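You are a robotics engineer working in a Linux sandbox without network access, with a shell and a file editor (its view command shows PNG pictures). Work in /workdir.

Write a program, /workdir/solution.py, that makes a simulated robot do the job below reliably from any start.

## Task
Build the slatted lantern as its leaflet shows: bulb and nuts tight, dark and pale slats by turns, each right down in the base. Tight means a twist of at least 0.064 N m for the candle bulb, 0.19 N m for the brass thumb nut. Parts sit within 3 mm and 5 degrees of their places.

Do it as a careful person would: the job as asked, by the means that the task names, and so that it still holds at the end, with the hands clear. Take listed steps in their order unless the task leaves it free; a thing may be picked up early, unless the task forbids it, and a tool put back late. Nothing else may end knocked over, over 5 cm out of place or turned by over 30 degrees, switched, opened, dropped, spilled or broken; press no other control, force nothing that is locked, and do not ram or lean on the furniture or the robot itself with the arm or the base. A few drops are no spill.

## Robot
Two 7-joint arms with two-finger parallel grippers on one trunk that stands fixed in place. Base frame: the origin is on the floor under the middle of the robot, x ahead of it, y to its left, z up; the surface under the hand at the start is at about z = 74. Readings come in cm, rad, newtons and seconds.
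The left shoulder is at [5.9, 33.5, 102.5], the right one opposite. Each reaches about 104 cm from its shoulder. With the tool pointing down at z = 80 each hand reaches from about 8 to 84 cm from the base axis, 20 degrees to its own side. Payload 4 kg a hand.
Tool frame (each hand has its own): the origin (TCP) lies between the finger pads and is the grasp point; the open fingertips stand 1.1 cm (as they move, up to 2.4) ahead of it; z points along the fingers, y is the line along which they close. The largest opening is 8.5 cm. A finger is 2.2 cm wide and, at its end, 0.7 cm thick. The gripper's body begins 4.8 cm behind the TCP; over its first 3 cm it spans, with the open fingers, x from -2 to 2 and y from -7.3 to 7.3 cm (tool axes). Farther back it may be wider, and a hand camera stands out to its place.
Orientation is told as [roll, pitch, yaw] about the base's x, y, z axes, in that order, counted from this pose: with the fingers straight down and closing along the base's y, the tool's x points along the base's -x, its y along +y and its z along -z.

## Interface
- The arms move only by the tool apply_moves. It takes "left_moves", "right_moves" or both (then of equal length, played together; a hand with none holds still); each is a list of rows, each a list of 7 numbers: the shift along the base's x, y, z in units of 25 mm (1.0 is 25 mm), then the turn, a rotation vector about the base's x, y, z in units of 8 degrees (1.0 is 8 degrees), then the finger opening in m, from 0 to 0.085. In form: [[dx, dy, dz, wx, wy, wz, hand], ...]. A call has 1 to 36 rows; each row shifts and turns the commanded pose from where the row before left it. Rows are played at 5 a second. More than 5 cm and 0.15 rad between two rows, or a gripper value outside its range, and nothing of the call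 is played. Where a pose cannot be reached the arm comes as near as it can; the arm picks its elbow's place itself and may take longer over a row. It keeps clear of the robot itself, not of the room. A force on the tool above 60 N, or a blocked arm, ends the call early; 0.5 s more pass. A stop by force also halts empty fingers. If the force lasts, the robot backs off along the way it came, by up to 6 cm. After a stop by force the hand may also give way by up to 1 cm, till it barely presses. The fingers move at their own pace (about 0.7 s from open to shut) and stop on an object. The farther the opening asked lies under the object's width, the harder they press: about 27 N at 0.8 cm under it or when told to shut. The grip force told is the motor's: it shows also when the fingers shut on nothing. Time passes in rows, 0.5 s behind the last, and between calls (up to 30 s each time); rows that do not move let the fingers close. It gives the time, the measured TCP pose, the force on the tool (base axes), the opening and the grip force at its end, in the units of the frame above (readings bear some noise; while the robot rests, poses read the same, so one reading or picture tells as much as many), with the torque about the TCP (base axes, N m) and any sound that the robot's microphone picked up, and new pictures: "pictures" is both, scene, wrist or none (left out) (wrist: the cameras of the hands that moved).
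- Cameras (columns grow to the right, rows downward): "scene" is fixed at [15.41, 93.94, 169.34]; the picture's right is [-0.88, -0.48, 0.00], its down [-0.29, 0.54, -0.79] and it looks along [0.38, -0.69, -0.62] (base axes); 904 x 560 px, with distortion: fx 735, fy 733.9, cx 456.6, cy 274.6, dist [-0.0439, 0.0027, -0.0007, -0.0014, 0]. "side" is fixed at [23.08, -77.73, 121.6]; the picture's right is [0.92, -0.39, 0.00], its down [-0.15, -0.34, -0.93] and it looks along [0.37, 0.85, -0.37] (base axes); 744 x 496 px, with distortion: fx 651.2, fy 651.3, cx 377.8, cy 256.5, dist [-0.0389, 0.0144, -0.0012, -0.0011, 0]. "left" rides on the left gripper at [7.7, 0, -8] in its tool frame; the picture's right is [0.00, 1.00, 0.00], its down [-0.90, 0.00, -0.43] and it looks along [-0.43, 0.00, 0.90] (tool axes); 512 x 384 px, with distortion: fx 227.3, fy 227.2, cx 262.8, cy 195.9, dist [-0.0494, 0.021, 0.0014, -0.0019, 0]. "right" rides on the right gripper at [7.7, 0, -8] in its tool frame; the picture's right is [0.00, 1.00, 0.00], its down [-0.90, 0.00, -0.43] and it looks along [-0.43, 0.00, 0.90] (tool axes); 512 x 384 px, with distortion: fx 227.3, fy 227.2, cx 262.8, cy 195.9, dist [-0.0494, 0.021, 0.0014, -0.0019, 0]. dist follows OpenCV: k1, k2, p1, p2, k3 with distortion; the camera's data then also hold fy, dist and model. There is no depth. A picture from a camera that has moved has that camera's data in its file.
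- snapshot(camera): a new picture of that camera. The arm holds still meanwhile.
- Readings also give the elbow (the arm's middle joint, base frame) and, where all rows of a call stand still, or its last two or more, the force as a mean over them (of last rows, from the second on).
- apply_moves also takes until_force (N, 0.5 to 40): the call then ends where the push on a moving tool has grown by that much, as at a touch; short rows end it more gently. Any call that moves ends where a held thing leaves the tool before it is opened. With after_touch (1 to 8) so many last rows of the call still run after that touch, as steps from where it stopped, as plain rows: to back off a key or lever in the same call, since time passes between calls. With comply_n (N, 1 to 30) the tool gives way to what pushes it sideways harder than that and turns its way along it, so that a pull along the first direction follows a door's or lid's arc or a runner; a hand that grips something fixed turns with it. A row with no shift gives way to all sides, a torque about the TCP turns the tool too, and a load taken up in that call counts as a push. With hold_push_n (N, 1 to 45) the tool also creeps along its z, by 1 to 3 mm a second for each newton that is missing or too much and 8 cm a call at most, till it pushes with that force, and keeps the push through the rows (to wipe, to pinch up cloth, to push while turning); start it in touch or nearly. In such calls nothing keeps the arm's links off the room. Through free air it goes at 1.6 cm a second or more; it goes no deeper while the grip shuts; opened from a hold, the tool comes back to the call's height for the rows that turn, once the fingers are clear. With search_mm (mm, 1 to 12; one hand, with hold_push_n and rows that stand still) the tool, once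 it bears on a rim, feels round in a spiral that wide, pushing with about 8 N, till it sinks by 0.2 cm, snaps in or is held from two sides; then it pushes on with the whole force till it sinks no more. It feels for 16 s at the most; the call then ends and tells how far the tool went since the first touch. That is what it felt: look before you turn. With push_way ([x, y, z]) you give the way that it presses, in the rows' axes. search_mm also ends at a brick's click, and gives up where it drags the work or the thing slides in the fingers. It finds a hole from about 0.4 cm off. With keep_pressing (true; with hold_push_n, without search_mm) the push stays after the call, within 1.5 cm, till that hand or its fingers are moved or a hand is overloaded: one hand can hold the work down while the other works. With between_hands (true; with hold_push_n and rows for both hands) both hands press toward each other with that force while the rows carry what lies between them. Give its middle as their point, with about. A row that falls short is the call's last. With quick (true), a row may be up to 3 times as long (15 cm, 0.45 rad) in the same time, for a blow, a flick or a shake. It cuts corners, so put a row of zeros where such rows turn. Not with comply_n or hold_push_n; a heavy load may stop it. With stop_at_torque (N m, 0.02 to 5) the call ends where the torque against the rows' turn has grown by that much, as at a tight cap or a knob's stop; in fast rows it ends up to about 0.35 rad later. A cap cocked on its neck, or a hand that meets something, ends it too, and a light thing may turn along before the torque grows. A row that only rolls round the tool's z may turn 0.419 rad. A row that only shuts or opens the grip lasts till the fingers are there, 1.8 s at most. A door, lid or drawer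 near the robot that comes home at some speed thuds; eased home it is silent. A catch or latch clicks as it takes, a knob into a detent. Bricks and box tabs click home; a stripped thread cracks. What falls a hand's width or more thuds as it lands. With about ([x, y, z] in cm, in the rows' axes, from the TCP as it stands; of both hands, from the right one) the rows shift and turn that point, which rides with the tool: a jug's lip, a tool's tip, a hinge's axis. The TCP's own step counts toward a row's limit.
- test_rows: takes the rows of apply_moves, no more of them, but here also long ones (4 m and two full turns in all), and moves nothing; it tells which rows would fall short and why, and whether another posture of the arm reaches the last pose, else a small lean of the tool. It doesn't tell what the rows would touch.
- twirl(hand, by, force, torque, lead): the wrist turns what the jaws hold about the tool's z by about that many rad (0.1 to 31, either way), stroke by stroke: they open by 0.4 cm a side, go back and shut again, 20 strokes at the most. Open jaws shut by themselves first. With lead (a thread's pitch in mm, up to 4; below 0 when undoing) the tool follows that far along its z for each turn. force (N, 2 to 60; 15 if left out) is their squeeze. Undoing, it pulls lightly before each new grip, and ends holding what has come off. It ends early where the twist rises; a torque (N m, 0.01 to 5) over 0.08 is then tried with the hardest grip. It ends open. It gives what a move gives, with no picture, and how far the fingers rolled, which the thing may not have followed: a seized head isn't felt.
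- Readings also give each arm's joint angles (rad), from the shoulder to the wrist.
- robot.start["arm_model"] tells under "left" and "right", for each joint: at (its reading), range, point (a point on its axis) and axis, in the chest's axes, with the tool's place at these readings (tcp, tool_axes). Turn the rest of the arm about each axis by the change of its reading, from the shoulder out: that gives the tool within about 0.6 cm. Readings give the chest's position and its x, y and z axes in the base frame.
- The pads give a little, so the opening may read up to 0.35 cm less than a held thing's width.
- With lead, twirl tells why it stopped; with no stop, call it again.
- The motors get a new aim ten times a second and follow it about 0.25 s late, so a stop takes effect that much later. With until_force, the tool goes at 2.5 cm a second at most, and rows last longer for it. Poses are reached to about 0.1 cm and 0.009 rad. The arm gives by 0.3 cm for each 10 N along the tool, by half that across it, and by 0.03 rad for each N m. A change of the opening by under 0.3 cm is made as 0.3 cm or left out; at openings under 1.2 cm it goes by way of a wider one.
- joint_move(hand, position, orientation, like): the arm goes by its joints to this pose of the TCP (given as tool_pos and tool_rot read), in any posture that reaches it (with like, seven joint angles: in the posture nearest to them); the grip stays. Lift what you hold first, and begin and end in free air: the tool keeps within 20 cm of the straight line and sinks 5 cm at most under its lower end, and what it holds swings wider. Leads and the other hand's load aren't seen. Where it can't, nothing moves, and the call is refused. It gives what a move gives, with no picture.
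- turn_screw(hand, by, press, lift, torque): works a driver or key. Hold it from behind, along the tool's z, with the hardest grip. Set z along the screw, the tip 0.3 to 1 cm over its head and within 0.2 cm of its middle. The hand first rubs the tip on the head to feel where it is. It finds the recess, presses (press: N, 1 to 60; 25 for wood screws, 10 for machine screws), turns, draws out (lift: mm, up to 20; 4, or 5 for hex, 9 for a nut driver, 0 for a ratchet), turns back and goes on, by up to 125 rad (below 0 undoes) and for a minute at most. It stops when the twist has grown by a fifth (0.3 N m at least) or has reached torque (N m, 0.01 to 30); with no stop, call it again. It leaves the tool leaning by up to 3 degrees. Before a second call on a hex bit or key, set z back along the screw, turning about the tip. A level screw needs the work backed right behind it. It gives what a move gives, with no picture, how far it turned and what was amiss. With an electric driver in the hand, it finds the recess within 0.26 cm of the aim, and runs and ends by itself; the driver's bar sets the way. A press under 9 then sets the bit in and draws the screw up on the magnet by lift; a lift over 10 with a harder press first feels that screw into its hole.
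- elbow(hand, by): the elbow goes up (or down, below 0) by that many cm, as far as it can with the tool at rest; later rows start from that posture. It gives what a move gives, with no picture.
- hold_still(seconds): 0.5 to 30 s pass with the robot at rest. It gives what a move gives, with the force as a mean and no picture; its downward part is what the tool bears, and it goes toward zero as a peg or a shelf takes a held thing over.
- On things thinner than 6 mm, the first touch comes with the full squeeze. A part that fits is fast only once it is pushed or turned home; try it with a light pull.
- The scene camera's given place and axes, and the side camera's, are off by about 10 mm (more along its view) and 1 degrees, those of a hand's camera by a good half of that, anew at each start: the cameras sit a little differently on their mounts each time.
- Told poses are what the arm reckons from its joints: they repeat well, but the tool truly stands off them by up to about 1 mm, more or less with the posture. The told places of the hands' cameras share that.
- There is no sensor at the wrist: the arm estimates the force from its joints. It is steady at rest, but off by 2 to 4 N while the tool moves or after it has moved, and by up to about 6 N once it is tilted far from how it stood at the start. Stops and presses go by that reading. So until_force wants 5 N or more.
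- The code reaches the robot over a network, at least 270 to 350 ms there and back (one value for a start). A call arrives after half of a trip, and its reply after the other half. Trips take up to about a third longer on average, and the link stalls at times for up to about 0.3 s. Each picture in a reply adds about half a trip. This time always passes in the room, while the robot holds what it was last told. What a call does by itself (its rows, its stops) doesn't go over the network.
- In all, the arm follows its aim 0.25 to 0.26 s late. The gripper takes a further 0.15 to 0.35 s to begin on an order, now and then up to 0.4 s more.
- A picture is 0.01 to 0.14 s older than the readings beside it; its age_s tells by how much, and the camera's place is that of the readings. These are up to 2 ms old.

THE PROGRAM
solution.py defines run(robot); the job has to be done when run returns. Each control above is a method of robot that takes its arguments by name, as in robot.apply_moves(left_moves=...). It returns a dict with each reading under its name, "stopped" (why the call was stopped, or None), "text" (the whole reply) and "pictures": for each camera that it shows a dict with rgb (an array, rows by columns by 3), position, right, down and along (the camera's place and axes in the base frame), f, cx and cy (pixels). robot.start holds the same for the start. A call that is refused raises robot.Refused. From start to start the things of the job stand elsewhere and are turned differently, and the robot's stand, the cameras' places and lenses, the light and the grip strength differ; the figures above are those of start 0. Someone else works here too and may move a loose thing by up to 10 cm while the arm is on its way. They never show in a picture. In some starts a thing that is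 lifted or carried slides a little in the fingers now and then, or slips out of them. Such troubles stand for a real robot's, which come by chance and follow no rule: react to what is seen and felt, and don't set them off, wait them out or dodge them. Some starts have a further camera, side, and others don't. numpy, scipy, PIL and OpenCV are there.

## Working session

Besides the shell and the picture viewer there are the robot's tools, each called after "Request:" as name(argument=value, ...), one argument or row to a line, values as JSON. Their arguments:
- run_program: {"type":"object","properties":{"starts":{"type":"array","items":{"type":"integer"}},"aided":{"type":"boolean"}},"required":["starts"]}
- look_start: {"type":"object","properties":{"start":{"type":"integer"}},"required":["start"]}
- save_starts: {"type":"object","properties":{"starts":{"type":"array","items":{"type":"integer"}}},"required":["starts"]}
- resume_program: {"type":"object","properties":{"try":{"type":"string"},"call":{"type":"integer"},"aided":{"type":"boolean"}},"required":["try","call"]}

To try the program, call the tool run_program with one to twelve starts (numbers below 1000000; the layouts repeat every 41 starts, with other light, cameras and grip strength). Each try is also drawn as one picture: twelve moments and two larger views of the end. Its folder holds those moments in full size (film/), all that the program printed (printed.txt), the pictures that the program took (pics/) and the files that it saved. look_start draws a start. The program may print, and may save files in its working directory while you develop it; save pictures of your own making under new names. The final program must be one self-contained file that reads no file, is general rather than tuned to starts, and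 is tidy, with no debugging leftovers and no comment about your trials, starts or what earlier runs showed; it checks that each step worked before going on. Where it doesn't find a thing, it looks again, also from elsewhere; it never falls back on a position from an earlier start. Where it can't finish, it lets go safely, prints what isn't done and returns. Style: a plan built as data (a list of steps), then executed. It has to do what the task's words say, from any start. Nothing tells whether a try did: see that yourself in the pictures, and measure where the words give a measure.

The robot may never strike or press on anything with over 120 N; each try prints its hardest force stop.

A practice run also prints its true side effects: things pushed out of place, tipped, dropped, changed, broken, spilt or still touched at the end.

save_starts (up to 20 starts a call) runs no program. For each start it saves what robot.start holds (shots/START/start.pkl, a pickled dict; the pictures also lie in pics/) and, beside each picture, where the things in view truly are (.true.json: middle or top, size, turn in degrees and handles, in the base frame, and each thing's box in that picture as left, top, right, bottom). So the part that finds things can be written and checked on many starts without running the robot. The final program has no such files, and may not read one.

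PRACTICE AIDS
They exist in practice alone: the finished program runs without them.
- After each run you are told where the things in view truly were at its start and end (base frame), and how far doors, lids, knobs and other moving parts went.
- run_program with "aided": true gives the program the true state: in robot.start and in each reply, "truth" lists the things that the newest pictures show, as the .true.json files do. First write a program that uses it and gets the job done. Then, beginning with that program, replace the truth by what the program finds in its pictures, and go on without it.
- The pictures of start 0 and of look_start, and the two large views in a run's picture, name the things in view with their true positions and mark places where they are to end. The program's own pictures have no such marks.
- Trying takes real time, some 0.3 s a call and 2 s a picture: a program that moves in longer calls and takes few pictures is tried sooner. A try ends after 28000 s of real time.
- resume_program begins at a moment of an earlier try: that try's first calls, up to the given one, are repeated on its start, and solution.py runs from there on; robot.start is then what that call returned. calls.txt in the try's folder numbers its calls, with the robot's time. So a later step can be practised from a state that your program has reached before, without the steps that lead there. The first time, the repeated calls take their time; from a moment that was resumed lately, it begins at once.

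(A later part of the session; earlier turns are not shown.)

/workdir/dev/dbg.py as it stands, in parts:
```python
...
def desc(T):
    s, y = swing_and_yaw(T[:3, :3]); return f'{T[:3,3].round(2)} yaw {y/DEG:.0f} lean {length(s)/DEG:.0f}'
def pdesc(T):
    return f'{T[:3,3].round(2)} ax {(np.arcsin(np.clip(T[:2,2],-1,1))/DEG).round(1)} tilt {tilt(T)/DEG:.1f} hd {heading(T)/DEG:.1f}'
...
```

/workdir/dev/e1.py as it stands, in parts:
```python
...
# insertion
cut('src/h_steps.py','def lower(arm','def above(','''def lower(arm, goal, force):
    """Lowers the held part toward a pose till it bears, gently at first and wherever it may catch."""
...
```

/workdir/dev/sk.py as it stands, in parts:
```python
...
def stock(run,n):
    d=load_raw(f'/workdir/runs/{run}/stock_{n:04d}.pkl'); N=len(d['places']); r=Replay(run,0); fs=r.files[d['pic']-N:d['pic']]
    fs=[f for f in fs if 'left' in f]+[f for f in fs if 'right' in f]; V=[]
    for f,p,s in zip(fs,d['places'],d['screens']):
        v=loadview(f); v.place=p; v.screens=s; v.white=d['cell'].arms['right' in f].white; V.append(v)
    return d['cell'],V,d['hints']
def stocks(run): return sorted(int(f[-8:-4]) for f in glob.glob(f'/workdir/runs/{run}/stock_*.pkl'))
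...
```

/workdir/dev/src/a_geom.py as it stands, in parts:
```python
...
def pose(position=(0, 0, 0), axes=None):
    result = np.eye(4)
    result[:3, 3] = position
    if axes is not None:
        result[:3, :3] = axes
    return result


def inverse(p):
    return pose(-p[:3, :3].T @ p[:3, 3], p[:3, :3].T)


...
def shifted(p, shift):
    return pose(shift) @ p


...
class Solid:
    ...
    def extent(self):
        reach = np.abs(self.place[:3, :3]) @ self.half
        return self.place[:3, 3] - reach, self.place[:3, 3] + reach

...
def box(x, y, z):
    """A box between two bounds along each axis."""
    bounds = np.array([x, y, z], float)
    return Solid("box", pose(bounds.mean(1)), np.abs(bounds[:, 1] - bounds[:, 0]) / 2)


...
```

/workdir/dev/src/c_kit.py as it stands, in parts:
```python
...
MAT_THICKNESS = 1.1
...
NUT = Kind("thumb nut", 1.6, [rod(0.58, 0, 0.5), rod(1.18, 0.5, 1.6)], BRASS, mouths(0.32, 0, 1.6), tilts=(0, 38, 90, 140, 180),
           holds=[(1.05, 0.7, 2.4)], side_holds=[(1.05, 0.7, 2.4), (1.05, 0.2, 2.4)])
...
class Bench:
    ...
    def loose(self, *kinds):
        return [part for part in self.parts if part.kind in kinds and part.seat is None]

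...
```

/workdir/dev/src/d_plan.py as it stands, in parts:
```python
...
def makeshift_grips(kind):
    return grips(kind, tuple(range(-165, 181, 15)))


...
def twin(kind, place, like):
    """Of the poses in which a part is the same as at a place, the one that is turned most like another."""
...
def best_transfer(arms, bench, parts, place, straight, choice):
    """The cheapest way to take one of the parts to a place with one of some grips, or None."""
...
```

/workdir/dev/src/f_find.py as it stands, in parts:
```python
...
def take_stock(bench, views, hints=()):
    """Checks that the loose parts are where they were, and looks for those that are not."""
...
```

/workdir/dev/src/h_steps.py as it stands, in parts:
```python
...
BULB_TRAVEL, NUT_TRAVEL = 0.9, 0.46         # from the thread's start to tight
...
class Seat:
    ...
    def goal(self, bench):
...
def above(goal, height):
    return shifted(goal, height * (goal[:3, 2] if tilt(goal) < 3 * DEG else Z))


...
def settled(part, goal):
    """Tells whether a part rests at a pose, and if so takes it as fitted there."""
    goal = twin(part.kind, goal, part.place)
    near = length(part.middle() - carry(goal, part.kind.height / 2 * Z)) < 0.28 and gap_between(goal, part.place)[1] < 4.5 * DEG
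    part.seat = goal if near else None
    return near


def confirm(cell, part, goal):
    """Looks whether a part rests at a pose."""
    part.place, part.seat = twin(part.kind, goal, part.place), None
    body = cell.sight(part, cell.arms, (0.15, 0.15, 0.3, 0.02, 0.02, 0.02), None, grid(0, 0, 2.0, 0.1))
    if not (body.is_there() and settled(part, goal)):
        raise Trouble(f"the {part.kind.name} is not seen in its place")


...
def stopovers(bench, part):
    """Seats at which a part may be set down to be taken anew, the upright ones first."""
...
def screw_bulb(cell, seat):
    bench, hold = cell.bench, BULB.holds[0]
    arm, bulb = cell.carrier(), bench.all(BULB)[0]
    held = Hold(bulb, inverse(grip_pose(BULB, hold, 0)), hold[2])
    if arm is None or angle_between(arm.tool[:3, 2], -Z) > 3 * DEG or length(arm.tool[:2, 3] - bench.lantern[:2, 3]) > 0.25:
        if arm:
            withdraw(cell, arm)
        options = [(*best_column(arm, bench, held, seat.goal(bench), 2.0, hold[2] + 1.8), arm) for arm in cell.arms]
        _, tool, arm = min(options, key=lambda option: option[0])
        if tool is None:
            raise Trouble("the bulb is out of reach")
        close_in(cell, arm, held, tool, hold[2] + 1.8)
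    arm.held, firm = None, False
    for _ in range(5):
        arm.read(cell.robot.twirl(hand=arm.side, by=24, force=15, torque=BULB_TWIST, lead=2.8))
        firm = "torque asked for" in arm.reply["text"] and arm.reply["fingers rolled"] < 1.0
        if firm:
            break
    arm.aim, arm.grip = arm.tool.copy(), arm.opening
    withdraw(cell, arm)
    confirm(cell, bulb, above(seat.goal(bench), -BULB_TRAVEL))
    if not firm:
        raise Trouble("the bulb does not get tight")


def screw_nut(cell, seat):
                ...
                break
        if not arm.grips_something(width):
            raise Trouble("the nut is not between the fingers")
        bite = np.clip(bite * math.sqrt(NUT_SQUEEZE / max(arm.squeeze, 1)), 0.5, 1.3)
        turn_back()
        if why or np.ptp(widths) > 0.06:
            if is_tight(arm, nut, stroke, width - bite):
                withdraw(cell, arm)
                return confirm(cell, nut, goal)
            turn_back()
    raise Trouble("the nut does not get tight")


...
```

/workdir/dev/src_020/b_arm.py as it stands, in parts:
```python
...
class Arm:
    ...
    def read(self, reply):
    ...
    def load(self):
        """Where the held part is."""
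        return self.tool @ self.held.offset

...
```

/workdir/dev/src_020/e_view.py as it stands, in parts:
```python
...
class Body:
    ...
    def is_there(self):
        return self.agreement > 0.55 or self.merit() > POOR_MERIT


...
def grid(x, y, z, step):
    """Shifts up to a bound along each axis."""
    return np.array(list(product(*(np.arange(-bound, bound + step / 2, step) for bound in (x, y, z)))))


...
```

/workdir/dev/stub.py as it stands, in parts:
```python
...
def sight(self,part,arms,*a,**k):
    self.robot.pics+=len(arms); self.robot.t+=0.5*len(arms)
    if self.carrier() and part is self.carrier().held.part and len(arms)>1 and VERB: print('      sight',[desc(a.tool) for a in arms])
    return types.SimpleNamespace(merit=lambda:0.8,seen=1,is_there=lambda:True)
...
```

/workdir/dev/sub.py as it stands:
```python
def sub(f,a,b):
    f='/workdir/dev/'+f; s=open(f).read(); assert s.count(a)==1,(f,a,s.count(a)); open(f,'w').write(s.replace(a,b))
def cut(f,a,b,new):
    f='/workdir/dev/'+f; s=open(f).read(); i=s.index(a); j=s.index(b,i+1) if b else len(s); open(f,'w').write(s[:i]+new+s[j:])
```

```bash
cd /workdir/dev; export OMP_NUM_THREADS=1; cat rs.py | head -60; cat stub.py; cat > t41.py <<'E'
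exec(open('sk.py').read())
import time
for run in sys.argv[1:]:
    n=stocks(run)[-1]; c,V,h=stock(run,n); b=c.bench
    t=b.surroundings[0]; lo,hi=t.extent(); b.surroundings[0]=box((lo[0],hi[0]),(lo[1],hi[1]),(0,b.floor-MAT_THICKNESS))
    take_stock(b,V,h)
    for p in b.loose(NUT):
        print(pdesc(p.place),p.merit)
        t0=time.time()
        for s in stopovers(b,p):
            tr=best_transfer(c.arms,b,[p],s.goal(b),s.gate,makeshift_grips(NUT))
            if tr: print('  ->',pdesc(s.goal(b)),tr.arm.side,desc(tr.pick),desc(inverse(tr.held.offset)),tr.cost); break
        else: print('  none')
        print('  cpu',time.time()-t0)
E
python t41.py 020_start84 020_start97
```

```text
# replay of a sight call: python rs.py RUN CALL
exec(open('/workdir/dev/off.py').read())
_d=open('/workdir/dev/dbg.py').read()
exec(_d[_d.index("def pdesc"):_d.index("def extra")]); exec(_d[_d.index("KINDS_ ="):_d.index("class Pk")]); exec(_d[_d.index("def load_cell"):_d.index("def wrapf")])
class Replay:
    def __init__(s,run,pic):
        s.files=sorted(glob.glob(f'/workdir/runs/{run}/pics/*.png'),key=lambda f:int(os.path.basename(f).split('_')[0])); s.files=[f for f in s.files if not os.path.basename(f).startswith('000')]; s.pic=pic; s.shown=[]
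    def snapshot(s,camera):
        f=s.files[s.pic]; s.pic+=1; assert camera in f,(f,camera); s.shown.append(f)
        d=json.load(open(f.replace('.png','.json'))); d['rgb']=np.array(Image.open(f).convert('RGB')); return {'pictures':{camera:d}}
def load_sight(run,n):
    r=Replay(run,0); d=load_sight_raw(run,n,r); r.pic=d['pic']; return d
def load_sight_raw(run,n,r):
    class U(pickle.Unpickler):
        def persistent_load(s,p): return KINDS_[p[1]] if p[0]=='kind' else r
    raw=U(open(f'/workdir/runs/{run}/sight_{n:03d}.pkl','rb')).load(); seen={}
    def mk(o):
        if isinstance(o,dict) and '__cls' in o:
            if id(o) not in seen:
                c=globals()[o['__cls']]; x=seen[id(o)]=c.__new__(c); x.__dict__.update({k:mk(v) for k,v in o.items() if k!='__cls'})
            return seen[id(o)]
        return type(o)(mk(v) for v in o) if type(o) in (list,tuple) else o
    return {k:mk(v) for k,v in raw.items()}
def replay(run,n):
    d=load_sight(run,n); c=d['cell']; arms=[a for a in c.arms if a.side in d['arms']]; was=d['part'].place
    body=c.sight(d['part'],arms,*d['args'],**d['kw']); return c,d['part'],body,was
def sights(run): return sorted(int(f[-7:-4]) for f in glob.glob(f'/workdir/runs/{run}/sight_*.pkl'))
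def prev(run,n): return max(k for k in sights(run) if k<n)
if __name__=='__main__':
    ims=[]
    for a in sys.argv[1:]:
        run,n=a.split(':'); c,part,body,was=replay(run,prev(run,int(n)))
        print(a,part.kind.name,pdesc(part.place),'merit %.2f agr %.2f seen %.2f'%(body.merit(),body.agreement,body.seen),c.robot.shown)
        for v in body.views:
            W=int(os.environ.get('W',512)); c0=v.project(carry(part.place,(0,0,float(os.environ.get('H',part.kind.height/2))))) if W<512 else v.size/2
            lo=np.round(c0-(W/2,W*3/8)).astype(int); S=int(os.environ.get('S',512)); z=S/W
            im=Image.fromarray(v.rgb).crop((*lo,lo[0]+W,lo[1]+W*3//4)).resize((S,S*3//4),Image.BICUBIC); dr=ImageDraw.Draw(im); t=Trace(part.kind,part.place,v,body.solids)
            if len(t.points):
                for p in (t.laid(part.place)[1]+.5-lo)*z: dr.rectangle([p[0]-.5,p[1]-.5,p[0]+.5,p[1]+.5],fill=(255,0,0))
            dr.text((3,3),a,fill=(255,255,0)); ims.append(im)
    sheet(ims,'rs.png',int(os.environ.get('C',2)))
# kinematic dry run of the plan on saved surveys
exec(open("off.py").read())
import types,copy
class Refused(Exception): pass
class Fake:
    Refused=Refused
    def __init__(s,start):
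        s.start=start; s.t=0; s.calls=0; s.pics=0; s.strokes=0
    def bind(s,cell):
        s.cell=cell; s.T={a.side:a.tool.copy() for a in cell.arms}; s.op={a.side:8.5 for a in cell.arms}; s.sq={a.side:0 for a in cell.arms}; s.q={a.side:a.joints[6] for a in cell.arms}
    def reply(s,stopped=None,text=''):
        r={'stopped':stopped,'text':text,'time':s.t,'fingers rolled':0.1}; s.calls+=1; s.t+=0.85
        for a in s.cell.arms:
            T=s.T[a.side]; j=np.zeros(7); j[6]=min(s.q[a.side],3.05)
            for k,v in dict(tool_pos=T[:3,3],tool_rot=Rotation.from_matrix(T[:3,:3]@DOWN).as_euler('xyz'),contact_force=[0,0,0],torque=[0,0,0],opening=s.op[a.side],finger_force=s.sq[a.side],elbow=a.elbow_for(T)).items(): r[f'{a.side}_{k}']=v
            r[f'{a.side}_joint angles']=j
        return r
    def apply_moves(s,left_moves=None,right_moves=None,**o):
        for a,rows in zip(s.cell.arms,(left_moves,right_moves)):
            if rows is None: continue
            assert 1<=len(rows)<=36
            for r in rows:
                T=s.T[a.side]; d=np.array(r[:3])*2.5; w=np.array(r[3:6])*8*DEG
                rolls=length(d)<0.01 and length(np.cross(w,T[:3,2]))<1e-4
                assert length(d)<=5.001 and length(w)<=(0.45 if 'quick' in o else 0.1501),(d,w)
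                T=s.T[a.side]=pose(T[:3,3]+d,turn(w)@T[:3,:3]); s.t+=max(0.2,length(w)/1.1,length(d)/2.5 if 'until_force' in o else 0)/(2 if left_moves and right_moves else 1)
                s.q[a.side]+=wrap(a.wrist_joints(T)[1]-s.q[a.side])
                if a.stretch(T)>73.3 or not -3.1<s.q[a.side]<3.55: print('   !! reach',a.side,desc(T),round(a.stretch(T),1),round(s.q[a.side],2))
                g=r[6]*100
                if length(d)+length(w)==0 and g<s.op[a.side]-0.3 and not s.sq[a.side]: s.op[a.side]=g+SQUEEZE if g>0 else 0.5; s.sq[a.side]=20; s.t+=1
                elif not s.sq[a.side] or g>s.op[a.side]: s.op[a.side]=g; s.sq[a.side]=0
                b=s.cell.other(a)
                if s.cell.bench and not MEET[0] and rb(a,[T],b,s.T[b.side])<0.5: print('   !! arms close',a.side,desc(T),desc(s.T[b.side]))
        if 'quick' in o and (left_moves or right_moves)[0][6]<0.024:
            s.strokes+=sum(length(np.array(r[3:6]))*8*DEG for r in (left_moves or right_moves))
            s.op['left' if left_moves else 'right']=2.4
            if s.strokes>36: s.strokes=0; return s.reply('torque')
        return s.reply()
    def hold_still(s,seconds): s.t+=seconds; return s.reply()
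    def twirl(s,hand,**o): s.t+=90; s.sq[hand]=0; s.op[hand]=4.3; return s.reply('x','torque asked for')
rb=room_between
def sight(self,part,arms,*a,**k):
    self.robot.pics+=len(arms); self.robot.t+=0.5*len(arms)
    if self.carrier() and part is self.carrier().held.part and len(arms)>1 and VERB: print('      sight',[desc(a.tool) for a in arms])
    return types.SimpleNamespace(merit=lambda:0.8,seen=1,is_there=lambda:True)
Cell.sight=sight
is_tight=lambda *a:True
VERB=False
KINDS.update({k.name:k for k in (NUT,RACK,HOLDER,BASE)})
def bench_of(run):
    tb=truth_bench(truth_of_run(run)); lan,parts=pickle.load(open(f'cache/{run}.pkl','rb'))
    b=Bench(lan[2,3]-2.4,lan,tb.mat.at(pose((0,0,lan[2,3]-77.6)))); (near,right,_),(far,left,_)=b.mat.extent()
    b.surroundings=[box((near - 4.5, far + 30), (right - 3, left + 3), (0, b.floor - MAT_THICKNESS)),bar((far + 3.3, 0, b.floor - 1.5), (far + 18.3, 0, b.floor + 26), 1, 70)]
    for n,p in parts:
        k=KINDS[n]
        if k in KIT: b.parts.append(Part(k,p)); b.surroundings+=[s.at(p) for s in k.stand]
        else: b.fixtures.append(Part(k,p,seat=p))
    return b
_pick=pick
def pick(cell,tr):
    print('    pick',tr.arm.side,desc(tr.pick),'held',desc(inverse(tr.held.offset)),'open',tr.opening,'cost %.2f'%tr.cost); _pick(cell,tr)
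_ins=insert
def insert(cell,arm,seat):
    _ins(cell,arm,seat); print('    put ',desc(arm.tool),'| watch',desc(cell.other(arm).tool))
    arm.held.part.place=seat.goal(cell.bench)
MEET=[0]
_ho=hand_over
def hand_over(cell,choice,interim):
    MEET[0]=1; t=time.time(); r=_ho(cell,choice,interim); MEET[0]=0; print('    handover',r,len(choice),'cpu %.1f'%(time.time()-t)); return r
_bh=best_handover
def best_handover(g,t,b,c):
    r=_bh(g,t,b,c)
    if r: print('    meet',g.side,desc(r[0]),'| take',desc(r[1]),'| grip',desc(inverse(r[2].offset)),r[2].width)
    return r
_bs=best_stroke
def best_stroke(*a):
    arm,st=_bs(*a); print('    stroke',arm and arm.side,len(st)-1,st and desc(st[0])); return arm,st
_bsh=best_shove
def best_shove(arms,b,part):
    t=time.time(); arm,op,path=_bsh(arms,b,part) or (None,None,None); print('cpu',time.time()-t); print('    shove',arm and (arm.side,desc(path[0]),(path[-1]-path[0])[:3,3]))
    if arm: d=(path[-1]-path[0])[:3,3]; part.after=shifted(part.place,d-1.3*unit(d))
    return arm and (arm,op,path)
def survey(self,hints=()):
    for p in self.bench.parts:
        if hasattr(p,'after'): p.place=p.after; del p.after
    for a in self.arms: a.set_grip(8.5)
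Cell.survey=survey
def dry(run,skip_bulb=False,only=None):
    s=int(run.split('start')[1]); r=Fake(pickle.load(open(f'/workdir/shots/{s%41%40}/start.pkl','rb'))); cell=Cell(r); r.bind(cell); cell.bench=bench_of(run); cell.surveys=2
    if skip_bulb: cell.bench.all(BULB)[0].place=cell.bench.all(HOLDER)[0].place@pose(.3*Z)
    print('=====',run,cell.bench.lantern[:3,3])
    for st in make_plan()[1:only]:
        t0=time.time(); t1=r.t; print(' ',st.title)
        try: st.action(cell,st.seat)
        except Trouble as e: print('  TROUBLE',e); return
        print(f'      cpu {time.time()-t0:.1f} sim {r.t-t1:.0f}',flush=True)
    print('TOTAL',round(r.t),r.calls,r.pics)
if __name__=='__main__':
    for run in RUNS:
        if run.split('start')[1] in sys.argv[1:]: dry(run,'skip' in sys.argv,4 if 'bulb' in sys.argv else None)
[47.68 17.21 75.67] ax [-0.7 -1. ] tilt 178.8 hd -0.0 0.6696090746960556
  -> [ 72.31 -10.03  76.33] ax [-16.4  73.6] tilt 90.0 hd -163.6 right [46.3 16.4 76.4] yaw 30 lean 59 [ 1.6  0.  -0.7] yaw 0 lean 120 3.5062213275331118
  cpu 3.077636957168579
[47.23 19.39 75.68] ax [-0.5 -0.7] tilt 179.1 hd -0.0 0.6367560636430778
  -> [ 72.23 -14.94  76.35] ax [-16.4  73.6] tilt 90.0 hd -163.6 right [46.1 18.3 76.4] yaw 45 lean 59 [ 1.6  0.  -0.7] yaw 0 lean 120 3.4410808987511663
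  cpu 2.9875288009643555
```

```bash
cd /workdir/dev; cat lg; for r in 020_start88 020_start97 020_start121 020_start84; do echo == $r; grep -E "^STEP|sight .* lr thumb|thumb nut is not|RECOVER" ../runs/$r/log.txt | awk '/^STEP/{if(last)print last; last=""; if($0~/nut/)print; next} /sight/{last=$0; next} {if(last)print last; last=""; print}' | cut -c1-190; done
```

```text
#!/bin/bash
# lg RUN FROMSTEP [TOSTEP]: compact log
sed -n "/^STEP $2 /,/^STEP ${3:-99} /p" /workdir/runs/$1/log.txt | grep -v "^      " | sed -E 's/ cpu [0-9.]+//; s/\| brass collar.*//; s/ agr [0-9.]+//; s/ tilt [0-9.]+//; s/corner |thumb |brass |candle |opal |top //; s/\[ +/[/g; s/ +\]/]/g; s/  +/ /g; s/ held .* open/ open/' | cut -c1-190
== 020_start88
STEP 10 call 217 t=540.0 real 1069: nut onto the far left rod
    sight 243 lr thumb nut: [72.8   6.77 91.99] ax [0.5 0. ] tilt 0.5 hd -0.4 moved [-0.   -0.01  0.06] 0.5deg merit 0.73 agr 0.73 seen 1.62 cpu 0.3 | top frame off [0.08 0.05 0.03] -0.1
STEP 11 call 243 t=587.6 real 1148: screw the far left nut tight
    sight 301 lr thumb nut: [72.83  6.79 91.4 ] ax [-0.1  0.1] tilt 0.2 hd -0.4 moved [ 0.03  0.01 -0.06] 0.2deg merit 0.63 agr 0.70 seen 2.00 cpu 0.2 | top frame off [0.07 0.08 0.01] -0.3
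STEP 12 call 301 t=764.9 real 1908: nut onto the far right rod
    sight 327 lr thumb nut: [72.79 -4.89 91.95] ax [ 0.4 -0.1] tilt 0.4 hd -15.3 moved [-0.01 -0.07  0.03] 0.4deg merit 0.68 agr 0.68 seen 1.83 cpu 0.2 | top frame off [0.06 0.02 0.03] -0.1
STEP 13 call 327 t=818.7 real 2002: screw the far right nut tight
    sight 391 lr thumb nut: [72.66 -5.06 91.35] ax [0.3 0.2] tilt 0.3 hd -15.3 moved [-0.14 -0.24 -0.12] 0.3deg merit 0.42 agr 0.71 seen 2.00 cpu 0.3 | top frame off [ 0.03 -0.04  0.01] -0.7
screw the far right nut tight: the thumb nut is not seen in its place
  RECOVER 391
    sight 428 lr thumb nut: [72.67 -5.02 91.38] ax [0.  0.6] tilt 0.6 hd -15.3 moved [-0.13 -0.2  -0.08] 0.6deg merit 0.14 agr 0.68 seen 1.45 cpu 0.2 | top frame off [ 0.03 -0.02  0.01] -0.7
STEP 14 call 428 t=1067.0 real 2719: nut onto the near left rod
    sight 452 lr thumb nut: [61.25  6.83 92.05] ax [0.8 0.2] tilt 0.8 hd 30.0 moved [0.05 0.05 0.13] 0.8deg merit 0.73 agr 0.73 seen 2.00 cpu 0.2 | top frame off [0.11 0.02 0.02] -0.6
STEP 15 call 452 t=1104.1 real 2799: screw the near left nut tight
    sight 481 lr thumb nut: [61.22  6.85 91.49] ax [ 0.1 -0.1] tilt 0.2 hd 30.0 moved [0.02 0.06 0.03] 0.2deg merit 0.32 agr 0.73 seen 1.00 cpu 0.2 | top frame off [ 0.05 -0.02  0.01] -0.3
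STEP 16 call 481 t=1224.6 real 3148: nut onto the near right rod
    sight 530 lr thumb nut: [61.16 -4.83 92.01] ax [ 0.6 -0.3] tilt 0.6 hd -14.5 moved [-0.03 -0.02  0.09] 0.6deg merit 0.49 agr 0.73 seen 1.98 cpu 0.3 | top frame off [0.1  0.02 0.02] -0.2
STEP 17 call 530 t=1327.2 real 3319: screw the near right nut tight
    sight 558 lr thumb nut: [61.14 -4.79 91.49] ax [-0.1 -0.1] tilt 0.1 hd -14.5 moved [-0.06  0.02  0.03] 0.1deg merit 0.58 agr 0.76 seen 1.00 cpu 0.2 | top frame off [0.04 0.   0.01] -0.2
== 020_start97
STEP 10 call 223 t=553.0 real 1192: nut onto the far left rod
    sight 246 lr thumb nut: [72.76  6.78 92.08] ax [0.3 0.1] tilt 0.3 hd 0.2 moved [ 0.   -0.04  0.05] 0.3deg merit 0.74 agr 0.74 seen 1.75 cpu 0.3 | top frame off [0.06 0.02 0.02] -0.0
STEP 11 call 246 t=600.5 real 1276: screw the far left nut tight
    sight 313 lr thumb nut: [72.77  6.78 91.45] ax [-0.1  0.2] tilt 0.2 hd 0.2 moved [ 0.02 -0.03 -0.12] 0.2deg merit 0.67 agr 0.67 seen 1.95 cpu 0.3 | top frame off [0.03 0.07 0.  ] -0.1
STEP 12 call 313 t=795.9 real 2046: nut onto the far right rod
    sight 340 lr thumb nut: [72.74 -4.88 92.09] ax [-0.1 -0. ] tilt 0.1 hd -119.9 moved [-0.01 -0.09  0.06] 0.1deg merit 0.57 agr 0.67 seen 1.96 cpu 0.3 | top frame off [0.04 0.01 0.01] -0.1
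STEP 13 call 340 t=851.6 real 2146: screw the far right nut tight
    sight 398 lr thumb nut: [72.62 -4.93 91.52] ax [-0.2 -0.1] tilt 0.2 hd -119.9 moved [-0.13 -0.15 -0.04] 0.2deg merit 0.10 agr 0.51 seen 1.00 cpu 0.2 | top frame off [-0.   -0.02  0.  ] -
screw the far right nut tight: the thumb nut is not seen in its place
  RECOVER 398
    sight 440 lr thumb nut: [72.65 -4.92 91.59] ax [-0.3 -0.2] tilt 0.4 hd -119.9 moved [-0.1  -0.13  0.02] 0.4deg merit 0.08 agr 0.42 seen 1.00 cpu 0.2 | top frame off [-0.02 -0.01  0.01] -
screw the far right nut tight: the thumb nut is not seen in its place
  RECOVER 440
    sight 479 lr thumb nut: [72.64 -4.94 91.48] ax [0.  0.2] tilt 0.2 hd -119.9 moved [-0.11 -0.15 -0.09] 0.2deg merit 0.11 agr 0.54 seen 1.16 cpu 0.3 | top frame off [ 0.04 -0.01  0.  ] -0.
screw the far right nut tight: the thumb nut is not seen in its place
  RECOVER 479
    sight 520 lr thumb nut: [72.68 -4.92 91.56] ax [-0.4 -0.3] tilt 0.5 hd -119.9 moved [-0.07 -0.14 -0.01] 0.5deg merit 0.09 agr 0.47 seen 1.37 cpu 0.3 | top frame off [ 0.02 -0.01  0.01] -
screw the far right nut tight: the thumb nut is not seen in its place
  RECOVER 520
    sight 562 lr thumb nut: [72.67 -4.95 91.48] ax [-0.2 -0.1] tilt 0.3 hd -119.9 moved [-0.08 -0.16 -0.08] 0.3deg merit 0.09 agr 0.47 seen 1.19 cpu 0.3 | top frame off [-0.01 -0.01  0.01] -
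screw the far right nut tight: the thumb nut is not seen in its place
  RECOVER 562
    sight 603 lr thumb nut: [72.64 -4.95 91.51] ax [-0.2 -0. ] tilt 0.2 hd -119.9 moved [-0.11 -0.17 -0.05] 0.2deg merit 0.11 agr 0.55 seen 1.12 cpu 0.2 | top frame off [ 0.03 -0.01  0.01] -
STEP 14 call 603 t=1427.7 real 3340: nut onto the near left rod
    sight 627 lr thumb nut: [61.17  6.84 92.08] ax [0.6 0.2] tilt 0.7 hd 15.1 moved [0.01 0.02 0.05] 0.7deg merit 0.72 agr 0.72 seen 1.62 cpu 0.2 | top frame off [0.05 0.01 0.01] -0.3
STEP 15 call 627 t=1477.1 real 3418: screw the near left nut tight
    sight 656 lr thumb nut: [61.14  6.86 91.57] ax [ 0.1 -0.1] tilt 0.1 hd 15.1 moved [-0.02  0.04  0.  ] 0.1deg merit 0.33 agr 0.77 seen 1.00 cpu 0.2 | top frame off [0.04 0.01 0.  ] 0.1
STEP 16 call 656 t=1593.7 real 3742: nut onto the near right rod
  RECOVER 656
  RECOVER 681
  RECOVER 707
  RECOVER 732
  RECOVER 757
  RECOVER 783
  RECOVER 808
== 020_start121
  RECOVER 275
STEP 10 call 327 t=836.2 real 1604: nut onto the far left rod
nut onto the far left rod: the thumb nut is not where it was
  RECOVER 333
    sight 382 lr thumb nut: [72.88 -3.26 92.19] ax [ 0.6 -0.1] tilt 0.6 hd 0.2 moved [0.03 0.03 0.02] 0.6deg merit 0.76 agr 0.76 seen 1.75 cpu 0.2 | top frame off [ 0.04  0.07 -0.01] -0.3
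STEP 11 call 382 t=937.6 real 1763: screw the far left nut tight
    sight 437 lr thumb nut: [72.87 -3.4  91.62] ax [0.3 0.6] tilt 0.7 hd 0.2 moved [ 0.02 -0.11 -0.09] 0.7deg merit 0.16 agr 0.82 seen 1.00 cpu 0.2 | top frame off [-0.    0.01 -0.  ] -0.8
STEP 12 call 437 t=1112.4 real 2493: nut onto the far right rod
    sight 469 lr thumb nut: [ 72.84 -14.86  92.22] ax [ 0.4 -0.2] tilt 0.4 hd -14.4 moved [0.   0.02 0.05] 0.4deg merit 0.71 agr 0.71 seen 1.92 cpu 0.2 | top frame off [ 0.02 -0.    0.01] -0
STEP 13 call 469 t=1176.3 real 2679: screw the far right nut tight
    sight 532 lr thumb nut: [ 72.77 -14.98  91.64] ax [ 0.1 -0.2] tilt 0.2 hd -14.4 moved [-0.06 -0.09 -0.07] 0.2deg merit 0.74 agr 0.74 seen 2.00 cpu 0.2 | top frame off [ 0.01 -0.03  0.01]
STEP 14 call 532 t=1352.1 real 3253: nut onto the near left rod
    sight 560 lr thumb nut: [61.28 -3.21 92.24] ax [ 0.4 -0.3] tilt 0.6 hd -30.3 moved [0.04 0.06 0.07] 0.6deg merit 0.74 agr 0.74 seen 1.98 cpu 0.3 | top frame off [0.04 0.01 0.01] -0.7
STEP 15 call 560 t=1407.5 real 3347: screw the near left nut tight
    sight 593 lr thumb nut: [61.31 -3.21 91.69] ax [-0.  -0.1] tilt 0.1 hd -30.3 moved [ 0.06  0.06 -0.02] 0.1deg merit 0.32 agr 0.74 seen 1.00 cpu 0.2 | top frame off [ 0.05 -0.02  0.01] -0
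STEP 16 call 593 t=1537.8 real 3730: nut onto the near right rod
    sight 616 lr thumb nut: [ 61.13 -14.8   92.27] ax [ 0.7 -0.2] tilt 0.7 hd -15.2 moved [-0.1   0.08  0.1 ] 0.7deg merit 0.80 agr 0.80 seen 2.00 cpu 0.3 | top frame off [ 0.01  0.02 -0.  ]
STEP 17 call 616 t=1584.0 real 3816: screw the near right nut tight
    sight 644 lr thumb nut: [ 61.18 -14.86  91.65] ax [ 0.5 -0. ] tilt 0.5 hd -15.2 moved [-0.06  0.01 -0.06] 0.5deg merit 0.75 agr 0.75 seen 2.00 cpu 0.2 | top frame off [ 0.02 -0.01  0.  ]
  RECOVER 805
  RECOVER 864
  RECOVER 920
== 020_start84
STEP 10 call 241 t=594.4 real 1326: nut onto the far left rod
    sight 266 lr thumb nut: [72.91 11.75 92.08] ax [0.5 0.1] tilt 0.5 hd 15.0 moved [0.09 0.01 0.08] 0.5deg merit 0.55 agr 0.73 seen 1.84 cpu 0.3 | top frame off [0.12 0.05 0.01] -0.5
STEP 11 call 266 t=630.0 real 1403: screw the far left nut tight
    sight 323 lr thumb nut: [72.86 11.73 91.47] ax [-0.1  0.1] tilt 0.1 hd 15.0 moved [ 0.03 -0.01 -0.07] 0.1deg merit 0.66 agr 0.66 seen 2.00 cpu 0.2 | top frame off [0.04 0.01 0.01] -0.5
STEP 12 call 323 t=800.8 real 2142: nut onto the far right rod
    sight 348 lr thumb nut: [72.76  0.07 92.09] ax [ 0.4 -0.1] tilt 0.4 hd -0.2 moved [-0.08 -0.07  0.08] 0.4deg merit 0.40 agr 0.69 seen 1.68 cpu 0.3 | top frame off [ 0.03 -0.07  0.02] -0.
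STEP 13 call 348 t=853.3 real 2228: screw the far right nut tight
    sight 421 lr thumb nut: [72.78  0.12 91.69] ax [ 0.  -0.2] tilt 0.2 hd -0.2 moved [-0.06 -0.02  0.15] 0.2deg merit 0.28 agr 0.65 seen 1.00 cpu 0.2 | top frame off [ 0.01 -0.    0.  ] -0.
STEP 14 call 421 t=1042.1 real 2830: nut onto the near left rod
    sight 444 lr thumb nut: [61.27 11.83 92.11] ax [0.7 0. ] tilt 0.7 hd 15.0 moved [0.04 0.1  0.11] 0.7deg merit 0.70 agr 0.76 seen 2.00 cpu 0.3 | top frame off [ 0.11 -0.05  0.01] -0.5
STEP 15 call 444 t=1081.9 real 2902: screw the near left nut tight
    sight 475 lr thumb nut: [61.27 11.81 91.49] ax [ 0.3 -0. ] tilt 0.3 hd 15.0 moved [ 0.04  0.08 -0.05] 0.3deg merit 0.68 agr 0.68 seen 2.00 cpu 0.2 | top frame off [ 0.02 -0.04  0.01] -0.
STEP 16 call 475 t=1213.8 real 3309: nut onto the near right rod
  RECOVER 475
  RECOVER 500
  RECOVER 525
  RECOVER 550
  RECOVER 576
  RECOVER 601
  RECOVER 626
```

```bash
cd /workdir/dev; cat > e2.py <<'E'
from sub import *
f='src/h_steps.py'
sub(f,'''def confirm(cell, part, goal):
    """Looks whether a part rests at a pose."""
    part.place, part.seat = twin(part.kind, goal, part.place), None
    body = cell.sight(part, cell.arms, (0.15, 0.15, 0.3, 0.02, 0.02, 0.02), None, grid(0, 0, 2.0, 0.1))
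    if not (body.is_there() and settled(part, goal)):
''','''def confirm(cell, part, goal, felt=False):
    """Looks whether a part rests at a pose. Of one that was felt tight on its thread only the height is in doubt."""
    part.place, part.seat = twin(part.kind, goal, part.place), None
    body = cell.sight(part, cell.arms, (0.15, 0.15, 0.3, 0.02, 0.02, 0.02), None, grid(0, 0, 2.0, 0.1))
    if felt:
        part.place = shifted(goal, body.is_there() * (part.place - goal)[2, 3] * Z)
    if not ((felt or body.is_there()) and settled(part, goal)):
''')
sub(f,'''    confirm(cell, bulb, above(seat.goal(bench), -BULB_TRAVEL))
    if not firm:''','''    confirm(cell, bulb, above(seat.goal(bench), -BULB_TRAVEL), firm)
    if not firm:''')
sub(f,"return confirm(cell, nut, goal)","return confirm(cell, nut, goal, felt=True)")
E
python e2.py; export OMP_NUM_THREADS=1; (python stub.py 0 6 62 43 > /tmp/s1.txt 2>&1 &) ; python stub.py 22 76 80 19 > /tmp/s2.txt 2>&1; sleep 20; grep -E "=====|TOTAL|TROUBLE|!!|Error|shove" /tmp/s1.txt /tmp/s2.txt
```

```text
/tmp/s1.txt:===== 006_start0 [67.04  1.06 77.55]
/tmp/s1.txt:TOTAL 1521 418 185
/tmp/s1.txt:===== 006_start6 [67.1   0.95 77.47]
/tmp/s1.txt:TOTAL 1529 422 187
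/tmp/s1.txt:===== 013_start43 [66.96  5.93 77.6 ]
/tmp/s1.txt:TOTAL 1500 432 185
/tmp/s1.txt:===== 013_start62 [67.02 -3.85 77.59]
/tmp/s1.txt:   !! reach right [ 51.8 -33.6 102.4] yaw 7 lean 1 55.1 -3.39
/tmp/s1.txt:   !! reach right [ 53.  -32.3 102. ] yaw 13 lean 2 56.0 -3.27
/tmp/s1.txt:   !! reach right [ 54.2 -31.1 101.6] yaw 20 lean 4 56.9 -3.16
/tmp/s1.txt:TOTAL 1506 433 187
/tmp/s2.txt:===== 006_start19 [66.98  1.03 77.59]
/tmp/s2.txt:TOTAL 1523 423 189
/tmp/s2.txt:===== 006_start22 [67.01 10.96 77.57]
/tmp/s2.txt:TOTAL 1483 410 185
/tmp/s2.txt:===== 013_start76 [67.01 11.01 77.62]
/tmp/s2.txt:    shove ('right', '[56.9 -3.4 77.7] yaw -30 lean 0', array([7., 0., 0.]))
/tmp/s2.txt:TOTAL 1532 423 185
/tmp/s2.txt:===== 013_start80 [66.93 -8.89 77.6 ]
/tmp/s2.txt:   !! reach right [ 50.5 -37.7 104.4] yaw 7 lean 1 55.4 -3.29
/tmp/s2.txt:   !! reach right [ 51.8 -36.5 103.9] yaw 13 lean 2 56.2 -3.18
/tmp/s2.txt:    shove ('right', '[ 65.3 -23.5  78.3] yaw 180 lean 15', array([-5.,  0.,  0.]))
/tmp/s2.txt:TOTAL 1518 428 190
```

```bash
cd /workdir/dev; grep -B8 -A6 '!!' /tmp/s1.txt | cut -c1-170; grep -B6 -A6 '!!' /tmp/s2.txt | cut -c1-170; python - <<'E'
import pickle
s=pickle.load(open('/workdir/shots/0/start.pkl','rb'))
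print(s['arm_model']['right']['range'])
E
```

```text
    put  [61.2  3.4 94.4] yaw 90 lean 25 | watch [51.5  6.6 99.1] yaw -15 lean 35
      cpu 1.1 sim 51
  hands clear
      cpu 0.1 sim 11
TOTAL 1500 432 185
===== 013_start62 [67.02 -3.85 77.59]
  collar over the socket
    pick left [75.7 12.1 77.5] yaw 15 lean 15 held [-0.3  0.   2.3] yaw 0 lean 15 open 7.46 cost 1.55
   !! reach right [ 51.8 -33.6 102.4] yaw 7 lean 1 55.1 -3.39
   !! reach right [ 53.  -32.3 102. ] yaw 13 lean 2 56.0 -3.27
   !! reach right [ 54.2 -31.1 101.6] yaw 20 lean 4 56.9 -3.16
    put  [66.7 -3.8 79.6] yaw -0 lean 15 | watch [ 70.  -14.9  95.9] yaw 105 lean 20
      cpu 1.6 sim 33
  bulb into the socket
    pick right [ 61.5 -18.3  82. ] yaw -30 lean 1 held [0.  0.  6.5] yaw 0 lean 0 open 5.25 cost 0.41
    put  [67.  -3.8 85.8] yaw -15 lean 0 | watch [51.8 -3.8 95.6] yaw -0 lean 35
      cpu 0.8 sim 36
  hands clear
      cpu 0.1 sim 11
TOTAL 1532 423 185
===== 013_start80 [66.93 -8.89 77.6 ]
  collar over the socket
    pick left [75.7  7.3 77.5] yaw -30 lean 15 held [-0.3  0.   2.3] yaw 0 lean 15 open 7.46 cost 1.42
   !! reach right [ 50.5 -37.7 104.4] yaw 7 lean 1 55.4 -3.29
   !! reach right [ 51.8 -36.5 103.9] yaw 13 lean 2 56.2 -3.18
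    put  [66.6 -8.9 79.6] yaw 0 lean 15 | watch [ 69.9 -19.9  95.9] yaw 105 lean 20
      cpu 1.4 sim 33
  bulb into the socket
cpu 11.418477296829224
    shove ('right', '[ 65.3 -23.5  78.3] yaw 180 lean 15', array([-5.,  0.,  0.]))
    pick right [ 52.5 -26.3  78.5] yaw -14 lean 6 held [1.8 0.  6.8] yaw 0 lean 90 open 5.15 cost 2.24
[[-3.05433, 3.05433], [-2.19911, 2.19911], [-3.05433, 3.05433], [0.03491, 2.53073], [-3.05433, 3.05433], [-2.04204, 2.04204], [-3.05433, 3.05433]]
```

```bash
cd /workdir/dev; cat lines.py; cat t37.py; cat t36.py; cat t34.py; cat off.py | head -70
```

```text
@lru_cache(None)
def _lsd(): return cv2.createLineSegmentDetector(cv2.LSD_REFINE_STD, 0.8, 0.7, 1.0)

class Strokes:
    """The straight edges in a view that belong to nothing that is known."""

    def __init__(self, view, bench):
        self.view, known = view, np.zeros(view.clear.shape, np.uint8)
        pixels = [view.project(points[view.sees(points, bench.things())]) for points in bench.mat.outline(view.eye, 0.2)[:1]]
        pixels += [trace.laid(part.place)[1] for part in bench.fixtures + bench.parts
                   for trace in traces(part.kind, part.place, [view], bench.things(part), 1.5)]
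        known[tuple(np.round(np.vstack(pixels)).astype(int).T[::-1])] = 1
        self.open = (1 - cv2.dilate(known, cv2.getStructuringElement(cv2.MORPH_ELLIPSE, (5, 5)))) * view.clear
        self.edges = np.dstack([view.edges * self.open[..., None], self.open])
        layers = view.tones[..., 0], 2 * view.tones[..., 2] + 100
        found = [_lsd().detect(np.clip(layer, 0, 255).astype(np.uint8))[0] for layer in layers]
        ends = np.vstack([ends for ends in found if ends is not None]).reshape(-1, 2, 2)
        along = ends[:, :1] + np.linspace(0, 1, 9)[:, None] * (ends[:, 1:] - ends[:, :1])
        self.ends = ends[(np.linalg.norm(ends[:, 1] - ends[:, 0], axis=1) > 14) & (sample(self.open, along).mean(1) > 0.55)]
        self.rays = view.rays(self.ends.astype(float)).reshape(-1, 2, 3)

    def support(self, ends, radius):
        """The edge strength along the flanks of some rods, beside how much of them counts."""
        view = self.view
        points = ends[:, :1] + np.linspace(0.05, 0.95, 6)[:, None] * (ends[:, 1:] - ends[:, :1])
        aside = unit(np.cross(ends[:, 1] - ends[:, 0], ends[:, 0] - view.eye))[:, None]
        total = 0
        for side in {-radius, radius}:
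            pixels = view.project(points + side * aside)
            x, y = unit(pixels[:, -1] - pixels[:, 0]).T
            found = sample(self.edges, pixels).mean(1)
            total = total + np.column_stack([found[:, 0] * (y * y - x * x) - 2 * found[:, 1] * x * y, found[:, 2]])
        return total


def support(strokes, ends, radius):
    total = sum(each.support(ends, radius) for each in strokes)
    return total[:, 0] / (total[:, 1] + 3)


def straight_runs(strokes, bench, radius, longest):
    """The axes of rods with a radius (none for an edge) whose flanks two views show, the best supported first."""
    runs = []
    low, high = np.transpose([*bench.area, (bench.floor - MAT_THICKNESS, bench.floor + 22)])
    for (a, b), sides in product(combinations(strokes, 2), set(product((-radius, radius), repeat=2))):
        normals = [unit(np.cross(each.rays[:, 0], each.rays[:, 1])) for each in (a, b)]
        levels = [normal @ each.view.eye + side for normal, each, side in zip(normals, (a, b), sides)]
        i, j = np.nonzero(np.abs(normals[0] @ normals[1].T) < math.cos(15 * DEG))
        way = np.cross(normals[0][i], normals[1][j])
        foot = np.cross(levels[0][i, None] * normals[1][j] - levels[1][j, None] * normals[0][i], way) / (way * way).sum(1)[:, None]
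        way, spans = unit(way), []
        for each, rays in (a, a.rays[i]), (b, b.rays[j]):
            slant, to_eye = (rays * way[:, None]).sum(2), each.view.eye - foot
            spans.append(np.sort(((to_eye * way).sum(1)[:, None] - slant * (rays * to_eye[:, None]).sum(2)) / (1.0001 - slant ** 2), 1))
        span = np.column_stack([np.minimum(*spans)[:, 0], np.maximum(*spans)[:, 1]])
        ends = foot[:, None] + span[..., None] * way[:, None]
        shared, whole = np.minimum(*spans)[:, 1] - np.maximum(*spans)[:, 0], span[:, 1] - span[:, 0]
        runs.append(ends[(shared > 2) & (whole > 4) & (whole < longest + 1) & ((ends > low) & (ends < high)).all((1, 2))])
    runs = np.concatenate(runs)
    worth = support(strokes, runs, radius) * np.linalg.norm(runs[:, 1] - runs[:, 0], axis=1) ** 0.3
    runs = runs[np.argsort(-worth)]
    print('runs',len(runs))
    while len(runs):
        best = runs[0]
        yield best
        way = unit(best[1] - best[0])
        aside = np.linalg.norm(np.cross(runs - best[0], way), axis=2).max(1)
        runs = runs[(aside > 0.7) | (np.abs((runs.mean(1) - best.mean(0)) @ way) > 0.6 * longest)]
exec(open('t36.py').read().split("if __name__")[0]); exec(open('lines.py').read())
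run,n=sys.argv[1],int(sys.argv[2])
c,V,h=stock(run,n); b=c.bench; T,D=truths(run,n)
t=time.time(); S=[Strokes(v,b) for v in V]; print(time.time()-t,[len(s.ends) for s in S])
t=time.time(); R=list(islice(straight_runs(S,b,float(sys.argv[3]),17.7),12)); print(time.time()-t)
for r in R: print(r.mean(0),'len %.1f'%length(r[1]-r[0]),unit(r[1]-r[0]),'%.2f'%support(S,r[None],float(sys.argv[3]))[0])
ims=[]
for s in S[7:13]:
    im=Image.fromarray(s.view.rgb); d=ImageDraw.Draw(im)
    for e in s.ends: d.line([*e[0],*e[1]],fill=(0,255,0))
    for r in R[:4]: d.line(list(s.view.project(r).ravel()),fill=(255,0,0))
    ims.append(im)
sheet(ims,'a.png',3)
exec(open('sk.py').read())
def truths(run,n):
    d=load_raw(f'/workdir/runs/{run}/stock_{n:04d}.pkl'); out={}
    for tr in d['truths']:
        for t in (tr if isinstance(tr,list) else [x for v in (tr or {}).values() for x in (v if isinstance(v,list) else [v])]):
            if isinstance(t,dict) and 'centre' in t: out[(t['name'],tuple(np.round(np.array(t['centre'])/.7)))]=t
    return list(out.values()),d['dropped']
if __name__=='__main__':
  for run in sys.argv[1:]:
    old=[]; nd=0
    for n in stocks(run):
        T,D=truths(run,n); new=[t for t in T if not any(o['name']==t['name'] and length(np.subtract(o['centre'],t['centre']))<0.8 for o in old)]
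        if old: print(run,n,*[(k,p[:3,3].round(1).tolist(),round(tilt(p)/DEG)) for k,p in D[nd:]],'->',*[(t['name'],t['centre'],t.get('yaw'),t.get('tilt')) for t in new if t['name'] in [k for k,p in D] or 'bulb' in t['name']])
        old=T; nd=len(D)
exec(open('sk.py').read())
run='017_start22'
c,V,h=stock(run,101); take_stock(c.bench,V,h); true=c.bench.all(BULB)[0].place
for n in (21,47,101):
    c,V,h=stock(run,n); b=c.bench
    p=judge(BULB,true,V,b.things()); print(n,p.merit,colour_share(BULB,true,V,b.things()),is_borne(p,b),pdesc(p.place))
    skin=carry(p.place,BULB.skin()); print(clearance(skin,0,[b.mat]),clearance(skin,0,[b.surroundings[0]]),b.mat.extent())
    votes=Votes(V,b.area)
    for q in islice(search(BULB,BULB.tilts,votes,b,b.parts+b.fixtures),6): print('   ',pdesc(q.place),q.merit)
    if n==21: sheet(crops(V,p.middle()),'a.png',6)
import pickle,sys,json,glob,time,os
for f in sorted(glob.glob('/workdir/dev/src/[a-z]_*.py')): exec(compile(open(f).read(),f,'exec'))
exec(open('/workdir/dev/truthbench.py').read())
from PIL import Image, ImageDraw
np.set_printoptions(precision=2,suppress=True,linewidth=200)
def things(s):
    th={}
    for f in glob.glob(f'/workdir/shots/{s%41}/pics/*.true.json'):
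        for t in json.load(open(f))['things']: th[(t['name'],tuple(t['centre']))]=t
    return list(th.values())
def loadview(f,lens=np.eye(4),opening=8.5):
    f=f.replace('.png',''); d=json.load(open(f+'.json')); d['rgb']=np.array(Image.open(f+'.png').convert('RGB'))
    v=View(d,lens); v.name=f; v.opening=opening; rescreen(v); return v
def rescreen(v):
    tool=v.told@inverse(CAMERA_MOUNT); v.screens=[s.at(tool) for s,_ in hand_solids(v.opening)[:14]]
def survey(run):
    out=[];L={}
    for side in ('left','right'):
        V=[loadview(f) for f in sorted(glob.glob(f'/workdir/runs/{run}/pics/*_{side}.png'))[1:8]]
        c=f'/workdir/dev/cache/{run}_{side}.npy'
        if os.path.exists(c): e=np.load(c); e=e if e.ndim==2 else pose(e[:3],turn(e[3:]))
        else: e=calibrate(V); np.save(c,e)
        for v in V: v.place=v.told@e
        for v in V: v.side=side
        out+=V;L[side]=e
    return out,L
def overlay(view,items,zoom=4,pad=12,solids=(),size=None):
    P=[]
    for kind,place in items:
        t=Trace(kind,place,view,solids)
        if len(t.points): P.append(t.laid(place)[1])
    if not P: return None
    P=np.vstack(P); lo=np.floor(P.min(0)-pad).astype(int); hi=np.ceil(P.max(0)+pad).astype(int)
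    if size: zoom=size/(hi-lo).max()
    im=Image.fromarray(view.rgb).crop((*lo,*hi)); im=im.resize((int(im.width*zoom),int(im.height*zoom)),Image.BICUBIC); d=ImageDraw.Draw(im)
    for p in (P-lo+0.5)*zoom: d.rectangle([p[0]-.6,p[1]-.6,p[0]+.6,p[1]+.6],fill=(255,0,0))
    return im
def sheet(ims,out,cols):
    ims=[i for i in ims if i is not None]
    w=max(i.width for i in ims);h=max(i.height for i in ims)
    W=Image.new('RGB',(cols*w,((len(ims)+cols-1)//cols)*h))
    for k,i in enumerate(ims):W.paste(i,((k%cols)*w,(k//cols)*h))
    W.save('/workdir/v/'+out)
def desc(T):
    s,y=swing_and_yaw(T[:3,:3]); return f'{T[:3,3].round(1)} yaw {y/DEG:.0f} lean {length(s)/DEG:.0f}'
RUNS=[f'006_start{s}' for s in (0,6,19,22)]+[f'013_start{s}' for s in (42,43,48,51,52,54,62,66,74,76,80,81)]
def truth_of_run(run):
    return things(int(run.split('start')[1]))
T81=[('brass collar',(51.7,32.1,75.9),0,0),('opal shade',(67.2,20.1,80.7),0,0),('candle bulb',(65.7,-14.3,77.0),71,98)]
_things=things
def things(s):
    if s%41!=40: return _things(s)
    return [t for t in _things(4) if t['name'] not in [n for n,*_ in T81]]+[dict(name=n,centre=list(c),yaw=y,tilt=t) for n,c,y,t in T81]
def survey2(run):
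    V,L=survey(run)
    for W in (V[:7],V[7:]):
        m=mat_colour(W,75)
        for v in W: v.white=m
    return V,L

def vec(T): return np.r_[T[:3,3],turn_vector(T[:3,:3])/DEG]
def survey3(run):
    V,L=survey2(run); M=np.load(f'/workdir/dev/cache/{run}_true.npy')
    for k,v in enumerate(V): v.place=v.told@M[k//7]
    return V
def agree(kind,place,views,solids,reach=3,sig=1.3):
    a=w=0
    for t in traces(kind,place,views,solids):
        _,px,n=t.laid(place); o,s=t.match(px,n,reach); a+=(t.weight*s*np.exp(-(o/sig)**2)).sum(); w+=t.weight.sum()
    return a/(w+1e-6)
```

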